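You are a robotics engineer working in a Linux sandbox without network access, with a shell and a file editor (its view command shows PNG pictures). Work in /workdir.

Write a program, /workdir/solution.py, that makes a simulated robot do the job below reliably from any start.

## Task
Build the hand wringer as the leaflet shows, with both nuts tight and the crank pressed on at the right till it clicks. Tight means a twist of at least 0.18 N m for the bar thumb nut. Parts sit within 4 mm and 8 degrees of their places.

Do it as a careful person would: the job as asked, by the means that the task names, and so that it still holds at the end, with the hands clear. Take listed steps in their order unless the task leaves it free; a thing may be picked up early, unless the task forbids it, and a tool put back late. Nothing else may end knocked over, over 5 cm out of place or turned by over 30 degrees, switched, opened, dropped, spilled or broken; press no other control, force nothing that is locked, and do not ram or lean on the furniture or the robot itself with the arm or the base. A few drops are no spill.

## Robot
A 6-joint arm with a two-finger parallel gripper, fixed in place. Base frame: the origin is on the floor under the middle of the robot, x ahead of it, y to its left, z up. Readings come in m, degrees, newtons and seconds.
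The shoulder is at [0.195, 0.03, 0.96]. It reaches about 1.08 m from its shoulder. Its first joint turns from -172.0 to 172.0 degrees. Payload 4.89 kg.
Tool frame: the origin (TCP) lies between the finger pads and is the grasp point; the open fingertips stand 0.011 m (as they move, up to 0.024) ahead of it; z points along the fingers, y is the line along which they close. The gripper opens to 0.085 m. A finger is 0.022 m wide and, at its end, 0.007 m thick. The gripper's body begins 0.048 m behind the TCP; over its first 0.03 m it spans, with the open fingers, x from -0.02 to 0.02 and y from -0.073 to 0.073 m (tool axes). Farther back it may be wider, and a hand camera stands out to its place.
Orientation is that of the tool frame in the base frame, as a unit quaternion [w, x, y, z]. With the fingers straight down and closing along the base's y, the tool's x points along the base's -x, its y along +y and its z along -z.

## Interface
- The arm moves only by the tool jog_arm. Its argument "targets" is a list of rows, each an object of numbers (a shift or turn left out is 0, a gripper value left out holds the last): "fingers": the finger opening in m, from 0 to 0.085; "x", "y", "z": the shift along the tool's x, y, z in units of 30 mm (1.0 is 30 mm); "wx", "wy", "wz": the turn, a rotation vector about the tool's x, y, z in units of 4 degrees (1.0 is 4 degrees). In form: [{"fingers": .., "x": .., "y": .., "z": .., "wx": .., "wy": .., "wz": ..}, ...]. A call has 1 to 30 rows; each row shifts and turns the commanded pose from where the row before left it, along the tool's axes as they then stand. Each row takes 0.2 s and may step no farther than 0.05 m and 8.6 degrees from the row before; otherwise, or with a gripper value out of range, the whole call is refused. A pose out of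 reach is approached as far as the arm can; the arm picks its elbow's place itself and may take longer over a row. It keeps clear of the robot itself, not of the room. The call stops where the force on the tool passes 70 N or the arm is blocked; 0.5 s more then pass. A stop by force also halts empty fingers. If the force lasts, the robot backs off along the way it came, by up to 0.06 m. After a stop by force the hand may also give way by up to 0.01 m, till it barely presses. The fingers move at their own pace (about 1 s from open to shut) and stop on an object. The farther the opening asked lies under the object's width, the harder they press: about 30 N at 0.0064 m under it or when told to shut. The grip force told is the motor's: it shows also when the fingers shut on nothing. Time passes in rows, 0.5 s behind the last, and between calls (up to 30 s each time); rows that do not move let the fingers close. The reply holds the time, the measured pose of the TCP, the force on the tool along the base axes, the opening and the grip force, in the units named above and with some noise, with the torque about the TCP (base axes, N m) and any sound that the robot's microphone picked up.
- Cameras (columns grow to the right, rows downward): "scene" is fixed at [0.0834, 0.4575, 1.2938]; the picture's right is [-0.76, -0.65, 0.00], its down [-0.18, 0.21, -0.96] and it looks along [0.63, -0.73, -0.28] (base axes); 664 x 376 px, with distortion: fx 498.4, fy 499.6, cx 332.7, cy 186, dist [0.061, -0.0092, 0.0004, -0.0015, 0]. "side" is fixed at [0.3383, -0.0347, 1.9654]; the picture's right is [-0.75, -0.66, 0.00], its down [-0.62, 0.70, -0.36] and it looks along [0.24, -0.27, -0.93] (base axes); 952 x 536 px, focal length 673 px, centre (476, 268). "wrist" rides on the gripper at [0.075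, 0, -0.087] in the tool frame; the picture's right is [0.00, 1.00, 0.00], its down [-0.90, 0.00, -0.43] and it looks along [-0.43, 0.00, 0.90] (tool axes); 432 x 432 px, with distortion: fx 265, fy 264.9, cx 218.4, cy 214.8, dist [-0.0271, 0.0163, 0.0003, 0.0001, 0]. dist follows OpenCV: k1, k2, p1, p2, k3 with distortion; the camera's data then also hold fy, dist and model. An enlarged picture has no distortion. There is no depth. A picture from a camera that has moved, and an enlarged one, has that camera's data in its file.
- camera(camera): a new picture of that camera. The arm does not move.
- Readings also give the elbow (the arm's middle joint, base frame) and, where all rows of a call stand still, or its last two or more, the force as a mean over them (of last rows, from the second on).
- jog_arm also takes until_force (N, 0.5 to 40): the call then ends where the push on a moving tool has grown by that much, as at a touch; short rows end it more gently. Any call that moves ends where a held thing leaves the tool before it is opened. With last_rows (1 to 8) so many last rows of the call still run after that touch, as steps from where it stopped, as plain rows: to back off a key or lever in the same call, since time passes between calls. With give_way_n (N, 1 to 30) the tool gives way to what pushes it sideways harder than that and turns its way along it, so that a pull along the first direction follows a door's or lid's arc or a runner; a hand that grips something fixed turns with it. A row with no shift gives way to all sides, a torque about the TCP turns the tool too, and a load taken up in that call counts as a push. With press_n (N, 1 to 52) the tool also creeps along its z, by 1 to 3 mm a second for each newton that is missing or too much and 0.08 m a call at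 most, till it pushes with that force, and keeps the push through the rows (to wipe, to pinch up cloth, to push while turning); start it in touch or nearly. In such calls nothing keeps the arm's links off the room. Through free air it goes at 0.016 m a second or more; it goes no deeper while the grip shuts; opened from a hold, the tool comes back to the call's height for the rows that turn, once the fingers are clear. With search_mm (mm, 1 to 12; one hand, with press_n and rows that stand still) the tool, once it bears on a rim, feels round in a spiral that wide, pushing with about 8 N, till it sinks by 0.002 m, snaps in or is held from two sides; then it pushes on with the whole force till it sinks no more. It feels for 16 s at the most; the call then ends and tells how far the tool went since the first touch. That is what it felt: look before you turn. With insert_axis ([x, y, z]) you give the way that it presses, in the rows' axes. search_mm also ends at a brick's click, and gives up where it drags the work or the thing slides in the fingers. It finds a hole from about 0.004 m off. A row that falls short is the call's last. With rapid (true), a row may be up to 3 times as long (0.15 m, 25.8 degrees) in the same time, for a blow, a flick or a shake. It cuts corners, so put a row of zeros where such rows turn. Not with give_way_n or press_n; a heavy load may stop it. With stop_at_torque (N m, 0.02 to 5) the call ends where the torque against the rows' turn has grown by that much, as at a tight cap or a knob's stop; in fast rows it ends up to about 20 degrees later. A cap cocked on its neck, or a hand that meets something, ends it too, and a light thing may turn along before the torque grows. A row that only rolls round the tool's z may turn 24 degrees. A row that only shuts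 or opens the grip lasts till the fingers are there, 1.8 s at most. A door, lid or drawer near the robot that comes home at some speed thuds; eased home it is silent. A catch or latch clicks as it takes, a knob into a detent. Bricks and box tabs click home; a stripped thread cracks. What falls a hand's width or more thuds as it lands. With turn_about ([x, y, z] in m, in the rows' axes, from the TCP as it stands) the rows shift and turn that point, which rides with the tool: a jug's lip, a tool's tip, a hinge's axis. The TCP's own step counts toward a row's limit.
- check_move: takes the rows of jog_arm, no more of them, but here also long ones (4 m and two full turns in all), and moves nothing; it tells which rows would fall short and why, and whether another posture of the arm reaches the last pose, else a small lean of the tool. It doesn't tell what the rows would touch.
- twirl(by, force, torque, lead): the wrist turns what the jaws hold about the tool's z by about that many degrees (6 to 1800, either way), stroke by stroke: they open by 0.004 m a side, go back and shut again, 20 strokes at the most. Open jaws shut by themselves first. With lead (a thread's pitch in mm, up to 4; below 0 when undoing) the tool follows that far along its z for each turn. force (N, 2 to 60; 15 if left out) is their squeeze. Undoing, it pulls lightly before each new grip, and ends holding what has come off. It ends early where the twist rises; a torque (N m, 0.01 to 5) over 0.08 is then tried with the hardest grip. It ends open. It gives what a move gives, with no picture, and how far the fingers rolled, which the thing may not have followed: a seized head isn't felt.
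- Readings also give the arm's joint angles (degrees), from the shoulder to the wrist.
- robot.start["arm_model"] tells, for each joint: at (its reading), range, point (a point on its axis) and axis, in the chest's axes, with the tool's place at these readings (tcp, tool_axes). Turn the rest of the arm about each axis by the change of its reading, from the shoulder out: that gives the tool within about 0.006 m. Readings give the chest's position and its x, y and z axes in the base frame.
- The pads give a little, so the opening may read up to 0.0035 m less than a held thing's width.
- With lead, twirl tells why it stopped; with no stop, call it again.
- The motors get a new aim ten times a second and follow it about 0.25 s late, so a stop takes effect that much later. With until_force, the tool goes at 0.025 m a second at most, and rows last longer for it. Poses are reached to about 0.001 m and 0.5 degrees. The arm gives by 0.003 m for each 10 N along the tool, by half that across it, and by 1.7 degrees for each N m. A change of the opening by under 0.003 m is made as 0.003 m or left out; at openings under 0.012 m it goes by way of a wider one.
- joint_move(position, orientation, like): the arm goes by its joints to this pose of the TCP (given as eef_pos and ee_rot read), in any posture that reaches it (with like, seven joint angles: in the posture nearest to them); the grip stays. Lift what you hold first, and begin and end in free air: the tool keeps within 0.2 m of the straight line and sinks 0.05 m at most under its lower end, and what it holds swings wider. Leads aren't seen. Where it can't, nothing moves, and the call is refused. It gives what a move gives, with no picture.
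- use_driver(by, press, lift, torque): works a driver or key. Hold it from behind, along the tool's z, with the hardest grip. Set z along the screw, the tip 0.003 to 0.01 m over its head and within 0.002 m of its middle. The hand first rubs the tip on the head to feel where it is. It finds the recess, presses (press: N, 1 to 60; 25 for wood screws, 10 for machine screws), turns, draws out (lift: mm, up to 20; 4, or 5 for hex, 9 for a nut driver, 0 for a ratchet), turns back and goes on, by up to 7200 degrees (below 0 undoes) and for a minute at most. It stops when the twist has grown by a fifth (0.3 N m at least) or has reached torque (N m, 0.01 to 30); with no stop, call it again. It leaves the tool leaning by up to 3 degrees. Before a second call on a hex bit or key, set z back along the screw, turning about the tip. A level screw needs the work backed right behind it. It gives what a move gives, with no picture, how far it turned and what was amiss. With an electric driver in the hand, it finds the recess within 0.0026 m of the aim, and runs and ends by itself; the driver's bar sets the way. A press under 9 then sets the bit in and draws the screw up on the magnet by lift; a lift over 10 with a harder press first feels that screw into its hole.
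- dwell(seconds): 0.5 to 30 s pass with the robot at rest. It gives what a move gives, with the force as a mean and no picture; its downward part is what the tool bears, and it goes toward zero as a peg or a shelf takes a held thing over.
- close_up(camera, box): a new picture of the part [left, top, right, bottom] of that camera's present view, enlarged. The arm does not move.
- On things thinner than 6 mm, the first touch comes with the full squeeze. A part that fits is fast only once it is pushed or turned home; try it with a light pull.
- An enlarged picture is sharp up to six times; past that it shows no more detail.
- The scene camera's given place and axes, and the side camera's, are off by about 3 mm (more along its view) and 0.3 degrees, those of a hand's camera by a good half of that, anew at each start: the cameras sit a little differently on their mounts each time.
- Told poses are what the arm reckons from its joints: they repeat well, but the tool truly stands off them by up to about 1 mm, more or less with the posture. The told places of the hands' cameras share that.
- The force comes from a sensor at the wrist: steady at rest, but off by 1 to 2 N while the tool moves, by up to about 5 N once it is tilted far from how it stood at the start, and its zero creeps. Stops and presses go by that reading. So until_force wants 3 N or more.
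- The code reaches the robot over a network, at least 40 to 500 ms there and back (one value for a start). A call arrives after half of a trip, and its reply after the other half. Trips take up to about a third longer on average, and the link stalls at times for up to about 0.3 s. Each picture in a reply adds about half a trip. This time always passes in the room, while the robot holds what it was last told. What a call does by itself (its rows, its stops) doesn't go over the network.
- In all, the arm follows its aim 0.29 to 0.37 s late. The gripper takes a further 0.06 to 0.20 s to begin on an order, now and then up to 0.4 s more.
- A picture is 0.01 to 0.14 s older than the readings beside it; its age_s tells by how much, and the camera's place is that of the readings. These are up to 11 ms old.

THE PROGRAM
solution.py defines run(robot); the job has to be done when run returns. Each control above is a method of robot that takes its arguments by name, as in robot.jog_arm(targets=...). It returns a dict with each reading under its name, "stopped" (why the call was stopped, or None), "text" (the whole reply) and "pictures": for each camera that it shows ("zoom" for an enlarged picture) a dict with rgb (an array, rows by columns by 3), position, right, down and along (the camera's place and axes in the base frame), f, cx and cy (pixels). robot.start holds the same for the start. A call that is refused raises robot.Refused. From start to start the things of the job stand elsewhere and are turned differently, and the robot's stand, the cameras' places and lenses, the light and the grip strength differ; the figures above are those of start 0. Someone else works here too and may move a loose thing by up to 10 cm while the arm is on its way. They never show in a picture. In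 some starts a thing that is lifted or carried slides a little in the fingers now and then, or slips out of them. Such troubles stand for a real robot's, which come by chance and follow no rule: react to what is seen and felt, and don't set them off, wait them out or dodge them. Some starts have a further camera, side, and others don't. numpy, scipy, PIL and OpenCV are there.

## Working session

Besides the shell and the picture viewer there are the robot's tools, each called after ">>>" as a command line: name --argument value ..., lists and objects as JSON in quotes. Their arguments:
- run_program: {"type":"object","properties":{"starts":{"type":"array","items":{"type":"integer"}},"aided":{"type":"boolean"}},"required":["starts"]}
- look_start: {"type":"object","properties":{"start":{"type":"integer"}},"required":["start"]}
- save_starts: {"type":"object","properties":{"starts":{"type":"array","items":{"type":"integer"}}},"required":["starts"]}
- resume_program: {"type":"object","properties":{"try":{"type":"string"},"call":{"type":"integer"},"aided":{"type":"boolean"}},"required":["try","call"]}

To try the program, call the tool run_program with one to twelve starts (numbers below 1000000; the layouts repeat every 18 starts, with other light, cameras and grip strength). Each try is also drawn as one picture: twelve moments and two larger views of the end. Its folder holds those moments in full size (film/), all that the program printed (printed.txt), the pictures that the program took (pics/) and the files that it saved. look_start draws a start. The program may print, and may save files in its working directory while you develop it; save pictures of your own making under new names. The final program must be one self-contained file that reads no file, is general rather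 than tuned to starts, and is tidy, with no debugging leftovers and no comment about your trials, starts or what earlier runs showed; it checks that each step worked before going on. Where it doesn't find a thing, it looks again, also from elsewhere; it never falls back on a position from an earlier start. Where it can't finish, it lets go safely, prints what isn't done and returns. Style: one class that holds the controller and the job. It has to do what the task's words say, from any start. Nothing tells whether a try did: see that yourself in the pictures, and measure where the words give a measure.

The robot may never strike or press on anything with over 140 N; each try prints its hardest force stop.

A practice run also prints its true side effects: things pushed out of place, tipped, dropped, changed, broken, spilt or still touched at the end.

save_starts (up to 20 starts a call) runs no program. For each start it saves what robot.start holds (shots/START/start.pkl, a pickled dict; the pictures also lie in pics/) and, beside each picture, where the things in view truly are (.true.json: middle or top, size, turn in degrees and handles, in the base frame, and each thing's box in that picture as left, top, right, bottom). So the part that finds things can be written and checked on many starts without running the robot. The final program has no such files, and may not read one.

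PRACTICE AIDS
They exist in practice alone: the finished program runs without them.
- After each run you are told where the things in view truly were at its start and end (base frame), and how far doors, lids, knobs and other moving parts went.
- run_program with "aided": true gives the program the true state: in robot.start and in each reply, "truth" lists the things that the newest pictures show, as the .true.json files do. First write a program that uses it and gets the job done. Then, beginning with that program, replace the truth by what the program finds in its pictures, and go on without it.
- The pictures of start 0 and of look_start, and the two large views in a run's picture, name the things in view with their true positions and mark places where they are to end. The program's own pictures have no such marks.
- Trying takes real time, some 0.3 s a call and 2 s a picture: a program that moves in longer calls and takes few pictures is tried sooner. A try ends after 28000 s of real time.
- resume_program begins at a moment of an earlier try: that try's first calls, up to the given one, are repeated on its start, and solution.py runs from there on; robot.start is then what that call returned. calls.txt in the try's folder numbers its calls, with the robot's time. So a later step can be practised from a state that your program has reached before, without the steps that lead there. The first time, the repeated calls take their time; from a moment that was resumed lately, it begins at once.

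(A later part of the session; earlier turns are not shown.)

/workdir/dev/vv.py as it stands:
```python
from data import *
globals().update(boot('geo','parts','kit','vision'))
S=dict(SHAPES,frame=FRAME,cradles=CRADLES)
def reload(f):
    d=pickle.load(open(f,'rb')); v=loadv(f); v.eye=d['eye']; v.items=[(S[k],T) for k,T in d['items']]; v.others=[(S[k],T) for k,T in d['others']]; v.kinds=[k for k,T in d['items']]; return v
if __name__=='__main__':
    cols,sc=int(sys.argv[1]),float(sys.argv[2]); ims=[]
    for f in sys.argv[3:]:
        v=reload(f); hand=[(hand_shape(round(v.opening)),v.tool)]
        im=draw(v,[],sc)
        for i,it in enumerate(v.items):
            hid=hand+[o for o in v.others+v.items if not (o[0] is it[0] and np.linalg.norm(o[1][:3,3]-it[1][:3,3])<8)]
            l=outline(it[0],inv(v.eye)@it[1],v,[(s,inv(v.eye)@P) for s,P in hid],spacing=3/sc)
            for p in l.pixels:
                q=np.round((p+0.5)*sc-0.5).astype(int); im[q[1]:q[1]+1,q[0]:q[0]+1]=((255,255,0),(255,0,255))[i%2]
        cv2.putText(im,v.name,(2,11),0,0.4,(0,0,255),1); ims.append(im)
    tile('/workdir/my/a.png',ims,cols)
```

```bash
cd /workdir; grep -v "  survey" runs/013_start41/log.txt | cut -c1-330 | head -150
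```

```text
[121] ===== right bearing block 241.0
[122] !! jog_arm eef_pos: [0.4249, -0.121, 1.1503] | ft_force: [0.6, -0.2, -0.6] | moment: [0.04, 0.08, 0.0] | opening: 0.0848 | finger_force: 0.1 | heard: thud
[125] NO ROUTE (-246.1 323.0 172.1 / 27.2 162.8 -3.2) (-291.2 65.2 124.4 / 26.9 162.9 -3.4) [15.0, 15.0]
[127] measure bearing block 3 -0.8 0.06 (-223.3 177.4 -2.9 / -1.0 -2.6 118.2) -2.7
[145] measure bearing block 3 0.88 0.92 (-87.4 -15.6 0.5 / -0.1 -0.2 5.6) 0.4
[145] plan False 289.8
[147] last look 0.92 203 (-0.3 -0.1 -0.2 / 0.0 -0.3 -0.1) grip (-19.1 0.0 26.8 / 0.0 135.0 0.0) 37
[150] gripped 23.2 [ 0.8 -1.   0.5]
[153] held [0.82, 0.8, 0.51, 0.43, 0.86] 140 (-0.1 -0.0 -0.6 / 0.1 -0.2 -0.0) 23.2
[156] held [0.86] 138 (0.7 -0.0 0.1 / -0.2 -0.5 -0.0) 23.2
[156] line up 0.93 84 (0.5 0.2 -0.2 / 0.0 0.0 0.0) error (0.3 -0.8 -0.2 / 0.4 0.2 -0.1) lag (0.3 1.1 -0.2 / 0.1 0.2 -0.2)
[158] held [0.85] 143 (-0.1 -0.0 -0.1 / -0.1 0.2 -0.0) 23.2
[158] line up 0.93 85 (0.4 0.3 -0.4 / 0.0 0.0 0.0) error (-0.4 -0.4 -0.1 / 0.0 -0.1 -0.1) lag (-0.0 0.9 0.2 / -0.1 0.0 -0.2)
[160] held [0.85] 143 (0.1 0.0 -0.0 / -0.1 -0.0 -0.0) 23.2
[160] line up 0.95 83 (0.5 0.2 -0.3 / 0.0 0.0 0.0) error (0.3 0.0 0.0 / -0.0 -0.0 -0.1) lag (0.2 0.5 -0.3 / -0.1 0.2 -0.2)
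[164] lower right bearing block (0, 0) drop 0 short 1.0 [ 0.6 -1.2  0.7] [0.16, 0.06, 0.11] True
[172] inspect right bearing block 3 0.9 0.79 487 (0.2 -0.4 0.7 / -0.1 -0.3 -0.4)
[172] ===== drive roller 345.1
[176] NO ROUTE (-217.5 385.8 218.1 / 33.8 146.3 -8.8) (-190.1 214.6 217.5 / -58.9 139.6 15.8) [15.0, 15.0]
[178] measure drive roller 3 0.6 0.71 (-71.2 320.5 22.5 / -6.3 -6.5 -89.8) 3.4
[178] plan False 359.6
[180] last look 0.9 188 (0.2 -0.5 1.3 / 0.3 0.0 -0.1) grip (0.0 3.6 13.3 / 119.3 -119.3 15.7) 52
[183] gripped 37.6 [-0.1  0.3 -0.4]
[187] held [0.77, 0.78, 0.78, 0.78, 0.78] 328 (0.0 0.6 1.9 / 0.5 0.0 0.1) 37.6
[191] held [0.84] 325 (0.0 0.2 0.7 / 0.2 0.0 -0.0) 37.6
[191] line up 0.86 451 (0.3 -0.3 -0.1 / 0.0 -0.0 -0.0) error (1.2 -0.3 -0.3 / -0.0 -0.0 0.2) lag (-0.0 0.9 0.5 / -0.2 0.1 0.1)
[194] held [0.83] 326 (-0.0 -0.1 -0.2 / -0.0 -0.0 -0.0) 37.6
[194] line up 0.85 462 (0.3 -0.2 -0.0 / 0.0 0.0 -0.0) error (-0.1 0.3 -0.1 / 0.3 -0.0 0.2) lag (0.2 0.3 -0.0 / -0.5 0.3 0.1)
[197] held [0.83] 327 (0.0 0.0 0.2 / 0.1 0.0 0.0) 37.6
[197] line up 0.87 456 (0.2 -0.0 -0.2 / 0.0 -0.0 -0.0) error (0.3 -0.5 0.2 / -0.2 -0.0 0.2) lag (-0.7 0.9 0.5 / -0.5 -0.0 0.2)
[200] held [0.84] 323 (0.1 0.1 0.2 / 0.0 0.0 -0.0) 37.6
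[200] line up 0.87 464 (0.2 -0.1 -0.1 / -0.0 -0.0 -0.0) error (0.2 -0.1 0.1 / 0.0 -0.0 -0.2) lag (-0.2 0.7 0.5 / -0.3 0.2 -0.1)
[204] lower drive roller (0, 0) drop 0 short 2.1 [-0.7 -0.1 -1.7] [0.15, -0.12, 0.05] True
[212] inspect drive roller 3 0.81 0.67 417 (-0.2 -0.0 0.1 / 0.2 -0.0 0.1)
[212] ===== pressure roller 420.9
[218] measure pressure roller 3 0.8 0.9 (-59.8 240.2 22.9 / -1.4 1.2 90.0) 3.8
[218] plan False 432.3
[220] last look 0.95 199 (-0.0 0.3 0.6 / -0.1 0.0 -0.1) grip (0.0 0.0 15.7 / 127.3 127.3 0.0) 52
[223] gripped 37.6 [ 0.8  1.5 -0.4]
[227] held [0.92, 0.92, 0.92, 0.92, 0.92] 450 (-0.1 -0.2 0.4 / 0.2 0.0 -0.2) 37.6
[231] held [0.86, 0.86, 0.86, 0.86, 0.86] 390 (0.0 -0.1 1.1 / -0.6 0.0 -0.1) 37.6
[231] line up 0.88 500 (0.0 0.3 0.3 / -0.0 -0.0 0.0) error (-0.6 0.7 -1.0 / 0.5 0.0 -0.0) lag (-0.2 0.4 -0.2 / -0.2 0.0 -0.1)
[234] held [0.83] 391 (0.0 -0.0 0.1 / -0.1 0.0 0.0) 37.6
[234] line up 0.88 497 (0.1 0.1 0.3 / 0.0 -0.0 0.0) error (-0.1 -0.1 -0.1 / 0.1 0.0 -0.0) lag (-0.1 0.4 -0.1 / -0.1 -0.0 -0.0)
[238] lower pressure roller (0, 0) drop 0 short 1.1 [-0.1  0.1 -0.9] [-0.09, 0.0, 0.01] True
[246] inspect pressure roller 3 0.92 0.8 461 (0.7 -0.3 -0.3 / -0.0 -0.0 -0.0)
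[246] ===== left pressure block 482.9
[252] measure pressure block 3 0.67 0.87 (50.2 160.1 0.8 / -0.3 -0.2 85.0) 0.7
[252] plan False 494.1
[254] last look 0.83 243 (0.3 -0.0 0.2 / 0.2 -0.1 -0.2) grip (0.0 0.0 33.9 / 180.0 0.0 0.0) 37
[257] gripped 23.2 [ 0.2  0.4 -0.2]
[260] held [0.88, 0.85, 0.88, 0.84, 0.41] 180 (-0.6 0.1 -1.2 / 0.1 -0.2 0.1) 23.2
[263] held [0.88] 177 (0.1 0.0 0.4 / 0.0 0.4 0.0) 23.2
[263] line up 0.75 153 (-0.1 -0.2 -0.0 / -0.0 0.0 -0.0) error (-0.4 0.0 -1.0 / 0.3 -0.5 0.2) lag (0.4 -0.3 -0.5 / -0.3 -0.1 0.2)
[265] held [0.88] 177 (-0.0 0.0 -0.1 / 0.0 -0.1 -0.0) 23.2
[265] line up 0.79 153 (0.1 -0.2 -0.0 / -0.0 0.0 -0.0) error (-0.5 -0.3 -0.3 / -0.1 0.1 0.2) lag (0.6 -0.4 -0.6 / -0.1 -0.1 0.3)
[267] held [0.9] 177 (0.0 0.0 0.1 / 0.0 0.0 -0.0) 23.2
[267] line up 0.79 152 (0.2 -0.0 -0.0 / -0.0 0.0 -0.0) error (-0.4 -0.3 -0.0 / -0.1 -0.0 -0.3) lag (0.6 -0.3 -0.3 / -0.0 -0.1 -0.1)
[269] held [0.85] 180 (-0.0 -0.0 0.0 / -0.0 0.1 -0.0) 23.2
[269] line up 0.78 152 (0.2 -0.1 0.0 / -0.0 0.0 -0.0) error (0.2 0.2 0.1 / -0.1 -0.0 0.1) lag (0.2 -0.1 -0.3 / 0.0 0.0 0.1)
[273] lower left pressure block (0, 0) drop 0 short 0.3 [-0.2  0.1  0.4] [-0.01, -0.07, 0.01] True
[281] inspect left pressure block 3 0.9 0.6 466 (0.1 -0.2 0.3 / -0.2 1.1 -0.1)
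[281] ===== right pressure block 547.7
[287] measure pressure block 3 0.74 0.94 (-19.8 160.2 0.7 / 0.1 -0.1 -4.9) 0.6
[287] plan False 558.2
[289] last look 0.93 235 (0.4 0.2 -0.5 / -0.0 0.1 -0.1) grip (-16.0 0.0 30.6 / 0.0 150.0 0.0) 37
[292] gripped 23.2 [ 0.3 -0.6  0.4]
[295] held [0.93, 0.93, 0.45, 0.48, 0.68] 179 (0.6 -0.1 0.1 / 0.0 0.3 0.0) 23.2
[298] held [0.95] 179 (0.3 0.0 -0.1 / 0.1 -0.1 0.0) 23.2
[298] line up 0.95 70 (0.4 0.1 -0.2 / 0.0 0.0 0.0) error (-0.3 0.0 0.9 / -0.1 -0.0 0.1) lag (0.1 0.1 1.1 / 0.1 0.1 0.1)
[300] held [0.95] 179 (0.0 0.0 -0.0 / 0.0 0.0 0.0) 23.2
[300] line up 0.89 70 (0.0 0.2 -0.1 / 0.0 -0.0 0.0) error (-0.5 0.0 0.6 / -0.1 -0.0 -0.4) lag (0.1 -0.0 1.1 / -0.2 0.1 -0.3)
[302] held [0.94] 179 (0.0 0.0 -0.0 / 0.0 0.0 0.0) 23.2
[302] line up 0.92 70 (0.2 0.1 -0.2 / 0.0 -0.0 -0.0) error (0.1 -0.9 0.4 / -0.1 -0.0 0.1) lag (0.3 0.8 1.1 / -0.0 0.1 0.1)
[304] held [0.95] 179 (-0.0 0.0 0.0 / 0.0 -0.0 0.0) 23.2
[304] line up 0.93 70 (0.2 -0.0 -0.3 / 0.0 -0.0 0.0) error (0.3 0.5 0.5 / -0.1 0.0 0.1) lag (0.6 -0.4 1.2 / -0.0 0.1 0.1)
[306] held [0.95] 179 (0.0 0.0 -0.0 / 0.0 -0.0 0.0) 23.2
[306] line up 0.94 70 (0.3 -0.0 -0.2 / 0.0 0.0 0.0) error (0.2 0.4 0.6 / -0.1 0.0 0.1) lag (0.6 -0.3 1.3 / -0.0 0.1 0.1)
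[310] lower right pressure block (0, 0) drop 0 short -0.8 [ 0.7 -0.2  1. ] [0.03, 0.08, 0.01] True
[318] inspect right pressure block 3 0.9 0.56 453 (-0.0 -0.0 0.1 / 0.1 0.9 0.1)
[318] ===== top bar 612.2
[324] measure top bar 3 0.9 0.91 (-106.4 -428.6 0.8 / -0.2 0.0 102.7) 0.5
[324] plan False 624.7
[326] last look 0.85 223 (-0.1 -0.3 0.1 / 0.1 -0.2 -0.0) grip (0.0 0.0 36.8 / 127.3 127.3 0.0) 30
[329] gripped 16.0 [-0.2  0.3 -0.7]
[333] held [0.92, 0.92, 0.92, 0.92, 0.92] 484 (-0.0 0.4 -0.3 / 0.5 -0.2 0.2) 16.0
[337] held [0.92] 483 (-0.1 -0.0 -0.0 / -0.0 0.0 -0.1) 16.0
[337] line up 0.0 0 (0.0 0.0 0.0 / 0.0 0.0 0.0) error (-0.2 0.5 -0.8 / 0.2 -0.0 0.0) lag (-0.3 0.3 -0.8 / 0.0 -0.2 -0.0)
[340] held [0.92] 483 (0.0 -0.0 -0.0 / 0.0 0.0 -0.0) 16.0
[340] line up 0.0 0 (0.0 0.0 0.0 / 0.0 0.0 0.0) error (-0.6 0.6 -0.8 / -0.1 -0.1 0.0) lag (-0.8 0.8 -1.2 / 0.1 0.0 0.0)
[343] held [0.92] 483 (0.0 -0.0 0.0 / -0.0 -0.0 -0.0) 16.0
[343] line up 0.0 0 (0.0 0.0 0.0 / 0.0 0.0 0.0) error (-0.5 0.2 -0.3 / -0.1 -0.0 0.0) lag (-0.6 0.9 -1.0 / 0.1 -0.0 0.0)
[346] held [0.92] 483 (0.0 -0.0 0.0 / 0.0 0.0 -0.0) 16.0
[346] line up 0.0 0 (0.0 0.0 0.0 / 0.0 0.0 0.0) error (-0.9 0.3 -0.6 / -0.1 0.1 0.0) lag (-0.8 1.3 -1.3 / -0.0 0.0 0.1)
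[349] held [0.92] 482 (0.0 -0.0 0.0 / 0.0 0.0 0.0) 16.0
[349] line up 0.0 0 (0.0 0.0 0.0 / 0.0 0.0 0.0) error (-0.4 -0.3 -0.1 / -0.1 0.1 0.0) lag (-0.2 0.9 -0.9 / -0.1 0.1 0.1)
[353] lower top bar (0, 0) drop 0 short 2.0 [-0.5  0.2 -3. ] [-0.03, -0.07, 0.04] True
[361] inspect top bar 3 0.72 0.31 860 (0.2 -0.1 0.8 / 0.0 -0.2 0.0)
[361] ===== left thumb nut 683.5
[367] measure thumb nut 3 0.76 0.67 (-76.0 -291.5 7.3 / 0.1 0.4 -3.5) 0.5
[367] plan False 696.4
[369] last look 0.67 172 (-0.6 -0.0 1.1 / 0.1 -0.1 0.0) grip (0.0 0.0 18.9 / 0.0 180.0 0.0) 40
[372] gripped 25.2 [ 0.2  0.7 -0.3]
[375] held [0.6, 0.62, 0.63, 0.49, 0.42] 117 (-0.5 -0.2 0.0 / 0.0 -0.5 -0.0) 25.2
[378] held [0.58] 116 (-0.1 0.0 0.3 / 0.0 -0.1 -0.0) 25.2
[378] line up 0.79 173 (0.7 0.3 -0.0 / 0.0 -0.0 0.0) error (-0.1 0.2 -0.5 / -0.0 0.5 -0.0) lag (-0.4 0.3 -0.3 / -0.0 -0.4 -0.1)
[380] nut touch 12.8 [ 0.1  0.3 -1.1] eef_pos: [0.5277, -0.1604, 1.0954] | ft_force: [0.1, 0.3, -1.1] | moment: [-0.02, 0.03, -0.02] | opening: 0.0248 | finger_force: 35.3 | stopped in row 7: the force on the tool changed by as much as was asked; the commanded pose now lies on the row's line, as far along as the tool got
[381] twirl 9.9 eef_pos: [0.5272, -0.1601, 1.0925] | ft_force: [-0.1, 0.4, -0.5] | mean force: [-0.08, 0.16, -0.64] | moment: [-0.05, -0.03, 0.01] | opening: 0.0376 | finger_force: 0.1 | fingers rolled: 1060.0 | strokes: 7
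[382] twirl 8.2 eef_pos: [0.5271, -0.1602, 1.0908] | ft_force: [0.0, -0.1, -0.2] | mean force: [0.0, -0.01, -0.31] | moment: [0.04, 0.01, 0.03] | opening: 0.0376 | finger_force: 0.0 | fingers rolled: 900.0 | strokes: 6
[383] !! twirl eef_pos: [0.5268, -0.1599, 1.09] | ft_force: [0.2, 0.1, -0.8] | mean force: [0.23, 0.31, -1.0] | moment: [0.01, 0.04, -0.01] | opening: 0.0376 | finger_force: 0.0 | fingers rolled: 303.0 | strokes: 4 | stopped: the twist at the wrist rose to the torque asked for
[383] twirl 7.4 eef_pos: [0.5268, -0.1599, 1.09] | ft_force: [0.2, 0.1, -0.8] | mean force: [0.23, 0.31, -1.0] | moment: [0.01, 0.04, -0.01] | opening: 0.0376 | finger_force: 0.0 | fingers rolled: 303.0 | strokes: 4 | stopped: the twist at the wrist rose to the torque asked for
[384] !! twirl eef_pos: [0.5268, -0.1599, 1.0901] | ft_force: [-0.3, -0.2, -0.8] | mean force: [-0.15, -0.2, -0.77] | moment: [0.03, -0.06, 0.03] | opening: 0.0376 | finger_force: 0.0 | fingers rolled: 0.0 | strokes: 2 | stopped: the twist at the wrist rose to the torque asked for
[384] twirl 7.5 eef_pos: [0.5268, -0.1599, 1.0901] | ft_force: [-0.3, -0.2, -0.8] | mean force: [-0.15, -0.2, -0.77] | moment: [0.03, -0.06, 0.03] | opening: 0.0376 | finger_force: 0.0 | fingers rolled: 0.0 | strokes: 2 | stopped: the twist at the wrist rose to the torque asked for
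[392] inspect left thumb nut 3 0.56 0.64 429 (-0.0 0.2 1.6 / 0.4 -0.2 0.0)
[392] ===== right thumb nut 916.4
[398] measure thumb nut 3 0.74 0.62 (80.8 -345.8 7.6 / 0.7 0.2 1.3) 0.7
[398] plan False 928.2
[400] last look 0.68 172 (0.5 -0.0 0.9 / -0.2 0.1 0.0) grip (0.0 0.0 18.9 / 180.0 0.0 0.0) 40
[403] gripped 24.8 [-0.4  0.1  0.1]
[406] held [0.64, 0.6, 0.63, 0.49, 0.48] 116 (1.0 0.2 0.4 / -0.1 0.9 0.0) 24.8
[409] held [0.63] 110 (0.0 0.0 0.0 / -0.0 -0.0 0.0) 24.4
[409] line up 0.68 42 (-0.2 -0.1 0.0 / 0.0 -0.0 -0.0) error (0.7 -0.6 0.0 / -0.1 -0.1 -0.0) lag (-0.7 -0.8 -0.0 / 0.1 -0.1 -0.4)
[411] held [0.61] 112 (0.1 -0.0 0.1 / 0.0 -0.1 0.0) 24.4
[411] line up 0.68 39 (-0.2 -0.1 0.0 / 0.0 -0.0 -0.0) error (0.1 -0.8 0.2 / -0.2 0.1 -0.0) lag (-0.5 -1.2 0.3 / 0.2 -0.1 -0.2)
[413] held [0.63] 111 (-0.0 0.0 -0.0 / -0.0 0.1 0.0) 24.4
[413] line up 0.65 39 (-0.1 0.1 0.0 / -0.0 -0.0 -0.0) error (0.3 -0.1 -0.2 / -0.1 0.0 -0.0) lag (-0.6 -0.5 -0.1 / 0.3 0.0 -0.2)
[415] nut touch 9.0 [-0.2 -0.1 -0.2] eef_pos: [0.5735, -0.3409, 1.0913] | ft_force: [-0.2, -0.1, -0.2] | moment: [0.09, 0.02, 0.04] | opening: 0.0244 | finger_force: 36.0 | stopped in row 9: the force on the tool changed by as much as was asked; the commanded pose now lies on the row's line, as far along as the tool got
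[416] twirl 6.7 eef_pos: [0.5727, -0.3405, 1.089] | ft_force: [0.2, -0.1, -1.0] | mean force: [0.07, 0.07, -0.87] | moment: [0.03, 0.02, 0.02] | opening: 0.0376 | finger_force: 0.0 | fingers rolled: 1040.0 | strokes: 7
[417] twirl 5.4 eef_pos: [0.5727, -0.3403, 1.0877] | ft_force: [-0.1, 0.1, -1.1] | mean force: [-0.03, 0.06, -0.96] | moment: [0.02, -0.02, 0.01] | opening: 0.0376 | finger_force: 0.1 | fingers rolled: 900.0 | strokes: 6
[418] !! twirl eef_pos: [0.5726, -0.3402, 1.0876] | ft_force: [0.3, 0.0, -0.9] | mean force: [0.24, 0.02, -0.99] | moment: [0.02, 0.04, 0.03] | opening: 0.0376 | finger_force: 0.1 | fingers rolled: 200.0 | strokes: 4 | stopped: the twist at the wrist rose to the torque asked for
[418] twirl 5.3 eef_pos: [0.5726, -0.3402, 1.0876] | ft_force: [0.3, 0.0, -0.9] | mean force: [0.24, 0.02, -0.99] | moment: [0.02, 0.04, 0.03] | opening: 0.0376 | finger_force: 0.1 | fingers rolled: 200.0 | strokes: 4 | stopped: the twist at the wrist rose to the torque asked for
[419] !! twirl eef_pos: [0.5727, -0.3401, 1.0876] | ft_force: [0.2, -0.2, -1.4] | mean force: [0.2, -0.11, -1.1] | moment: [0.04, 0.02, 0.0] | opening: 0.0376 | finger_force: 0.2 | fingers rolled: 0.0 | strokes: 2 | stopped: the twist at the wrist rose to the torque asked for
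[419] twirl 5.3 eef_pos: [0.5727, -0.3401, 1.0876] | ft_force: [0.2, -0.2, -1.4] | mean force: [0.2, -0.11, -1.1] | moment: [0.04, 0.02, 0.0] | opening: 0.0376 | finger_force: 0.2 | fingers rolled: 0.0 | strokes: 2 | stopped: the twist at the wrist rose to the torque asked for
[427] inspect right thumb nut 3 0.57 0.61 431 (-0.2 -0.1 1.4 / 0.1 -0.2 -0.0)
[427] ===== crank 1149.7
[433] measure crank 3 0.79 0.88 (-197.5 -225.8 12.3 / 10.6 -84.9 14.2) 0.3
[433] plan True 1159.4
[435] last look 0.86 221 (-0.2 -0.4 -0.2 / 0.1 0.6 0.2) grip (18.5 -46.1 -48.0 / -84.9 -35.2 35.2) 32
[438] gripped 17.6 [ 0.7 -0.8  1. ]
[441] held [0.87, 0.87, 0.87, 0.87, 0.86] 190 (-0.8 -1.3 0.4 / -0.0 0.1 0.7) 17.6
[444] put down (-0.2 0.1 -0.3 / -0.2 -0.1 0.2) [-2.  -0.3 -0.2]
[452] measure crank 3 0.79 0.92 (-147.7 -224.3 0.1 / -89.4 -15.1 15.0) 0.0
[452] plan False 1197.7
[454] last look 0.87 179 (0.3 -0.1 0.1 / -0.1 -0.1 -0.3) grip (0.0 -27.8 4.6 / -80.2 -80.2 -61.5) 38
[457] gripped 24.0 [-0.3  0.2 -0.4]
[460] held [0.87, 0.8, 0.68, 0.82, 0.75] 106 (-0.1 0.5 -1.3 / -0.9 0.4 -0.0) 24.0
[463] held [0.85] 106 (0.1 -0.6 1.1 / 0.1 -0.1 -0.1) 24.0
[463] line up 0.87 172 (0.5 0.2 -0.2 / 0.0 -0.0 -0.0) error (0.1 0.6 -1.5 / -0.4 0.1 0.1) lag (0.1 0.3 0.1 / -0.0 0.3 -0.0)
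[465] held [0.85] 106 (-0.0 -0.1 0.1 / -0.1 -0.0 -0.0) 24.0
[465] line up 0.87 174 (0.4 0.1 -0.1 / 0.0 -0.0 -0.0) error (-0.1 -0.3 -0.0 / 0.1 0.0 0.1) lag (0.1 0.1 0.3 / -0.1 0.2 -0.0)
```

View /workdir/runs/013_start41/film.png

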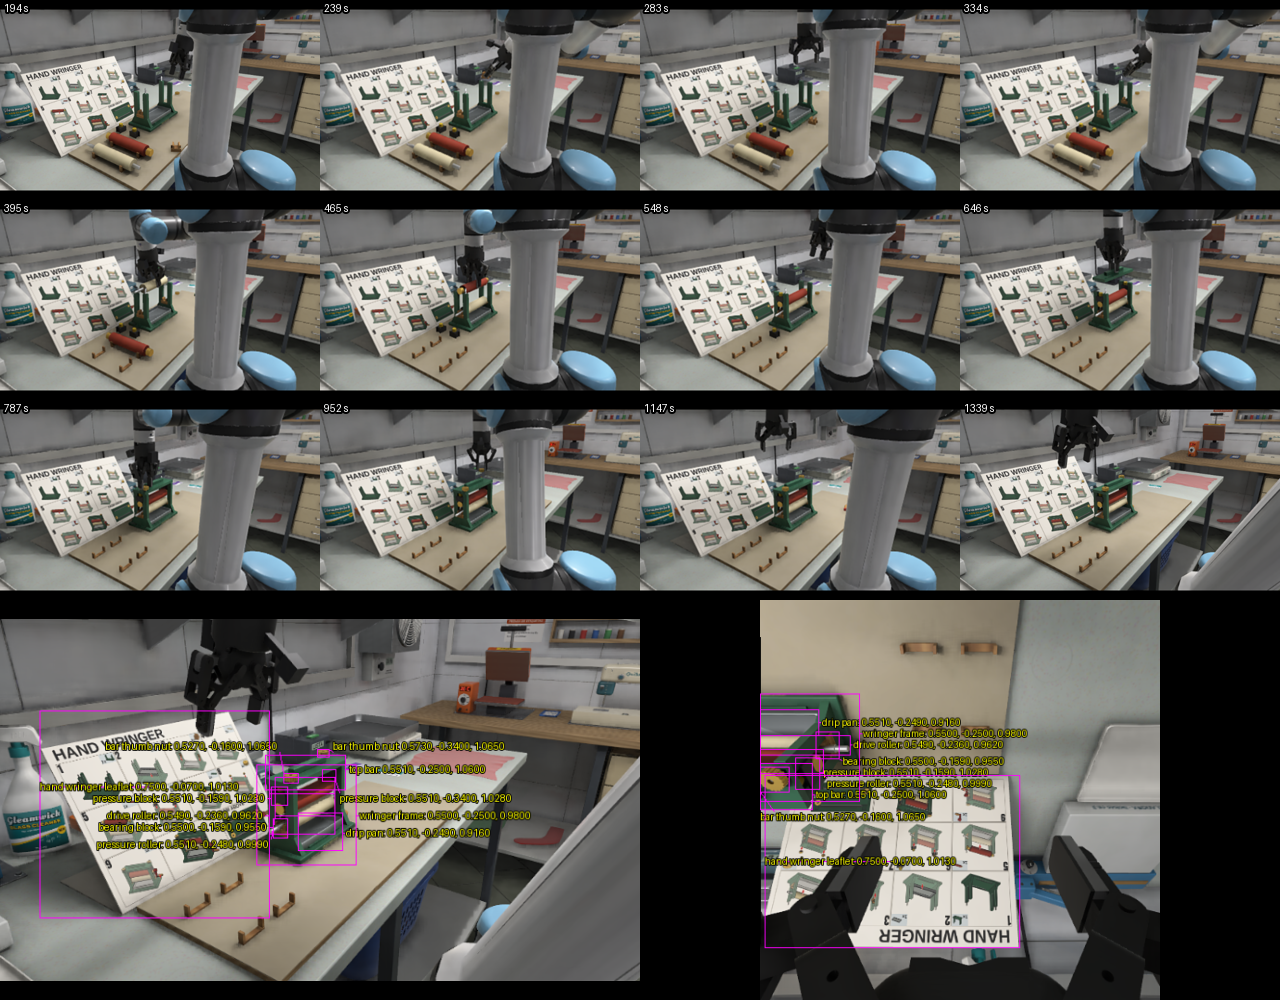

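```bash
cd /workdir; grep -v "  survey" runs/013_start41/log.txt | cut -c1-330 | sed -n 151,175p; grep "survey.*roller" runs/013_start41/log.txt runs/008_start41/log.txt runs/009_start41/log.txt| cut -c1-200; cd dev; python vv.py 3 1 ../runs/013_start41/v212*.pkl ../runs/013_start41/v187*.pkl; ls ../runs/013_start41/pics | head -50 | tr '\n' ' '
```

```text
[467] crank touch -2.3 [ 2.  -4.1  0.3] eef_pos: [0.5506, -0.3854, 0.9667] | ft_force: [2.0, -4.1, 0.3] | moment: [-0.18, -0.04, 0.19] | opening: 0.024 | finger_force: 35.8
[468] crank push -6.0 [ 1.3 -4.2  1.1] eef_pos: [0.5503, -0.3817, 0.967] | ft_force: [1.3, -4.2, 1.1] | moment: [0.0, 0.0, 0.15] | opening: 0.024 | finger_force: 36.2 | stopped in row 6: the force on the tool changed by as much as was asked; the commanded pose now lies on the row's line, as far along as the tool got
[469] crank push -8.2 [  3.1 -20.9   4.6] eef_pos: [0.5501, -0.3795, 0.9666] | ft_force: [3.1, -20.9, 4.6] | moment: [-0.07, -0.03, 0.14] | opening: 0.024 | finger_force: 35.8
[470] crank push -8.3 [  3.2 -20.9   4.2] eef_pos: [0.5501, -0.3794, 0.9666] | ft_force: [3.2, -20.9, 4.2] | mean force: [3.07, -20.8, 4.34] | moment: [-0.06, -0.02, 0.18] | opening: 0.024 | finger_force: 35.7
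[478] inspect crank 3 0.15 0.21 399 (-0.3 0.2 0.0 / -0.0 0.0 0.1)
[496] measure crank 3 0.35 0.36 (40.7 -108.0 27.8 / 1.1 72.5 10.1) -0.3
runs/013_start41/log.txt:[139]   survey pressure roller 0.75 (-60.5 241.2 23.0 / -0.0 -0.1 90.0)
runs/013_start41/log.txt:[139]   survey drive roller 0.53 (-84.5 320.5 23.0 / 0.1 -0.0 -90.0)
runs/008_start41/log.txt:[26]   survey pressure roller 0.8 (-59.9 241.4 19.0 / -0.0 -0.1 90.0)
runs/008_start41/log.txt:[26]   survey drive roller 0.57 (-61.1 320.3 23.0 / -0.0 -0.1 90.0)
151_wrist.json 151_wrist.png 154_zoom.json 154_zoom.png 156_zoom.json 156_zoom.png 159_zoom.json 159_zoom.png 161_zoom.json 161_zoom.png 162_zoom.json 162_zoom.png 164_zoom.json 164_zoom.png 165_zoom.json 165_zoom.png 167_zoom.json 167_zoom.png 168_zoom.json 168_zoom.png 171_zoom.json 171_zoom.png 172_zoom.json 172_zoom.png 175_zoom.json 175_zoom.png 177_zoom.json 177_zoom.png 179_zoom.json 179_zoom.png 182_zoom.json 182_zoom.png 188_zoom.json 188_zoom.png 191_zoom.json 191_zoom.png 194_zoom.json 194_zoom.png 196_zoom.json 196_zoom.png 205_zoom.json 205_zoom.png 207_zoom.json 207_zoom.png 209_zoom.json 209_zoom.png 211_zoom.json 211_zoom.png 214_zoom.json 214_zoom.png 
```

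View /workdir/my/a.png

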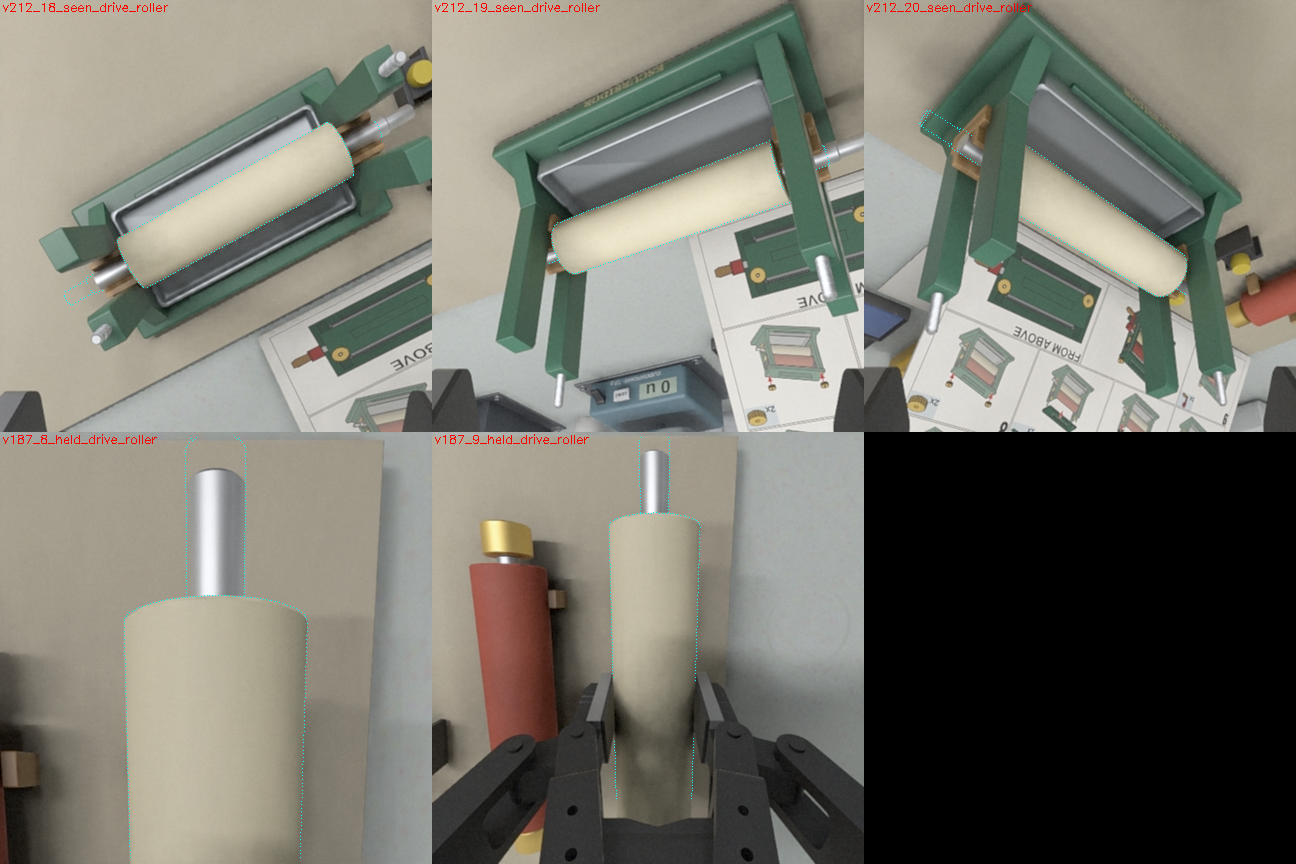

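```bash
cd /workdir/dev
python vv.py 3 1 ../runs/013_start41/v392*.pkl ../runs/013_start41/v375*.pkl ../runs/013_start41/v378*.pkl ../runs/013_start41/v465*.pkl; cat vv.py
```

```text
from data import *
globals().update(boot('geo','parts','kit','vision'))
S=dict(SHAPES,frame=FRAME,cradles=CRADLES)
def reload(f):
    d=pickle.load(open(f,'rb')); v=loadv(f); v.eye=d['eye']; v.items=[(S[k],T) for k,T in d['items']]; v.others=[(S[k],T) for k,T in d['others']]; v.kinds=[k for k,T in d['items']]; return v
if __name__=='__main__':
    cols,sc=int(sys.argv[1]),float(sys.argv[2]); ims=[]
    for f in sys.argv[3:]:
        v=reload(f); hand=[(hand_shape(round(v.opening)),v.tool)]
        im=draw(v,[],sc)
        for i,it in enumerate(v.items):
            hid=hand+[o for o in v.others+v.items if not (o[0] is it[0] and np.linalg.norm(o[1][:3,3]-it[1][:3,3])<8)]
            l=outline(it[0],inv(v.eye)@it[1],v,[(s,inv(v.eye)@P) for s,P in hid],spacing=3/sc)
            for p in l.pixels:
                q=np.round((p+0.5)*sc-0.5).astype(int); im[q[1]:q[1]+1,q[0]:q[0]+1]=((255,255,0),(255,0,255))[i%2]
        cv2.putText(im,v.name,(2,11),0,0.4,(0,0,255),1); ims.append(im)
    tile('/workdir/my/a.png',ims,cols)
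```

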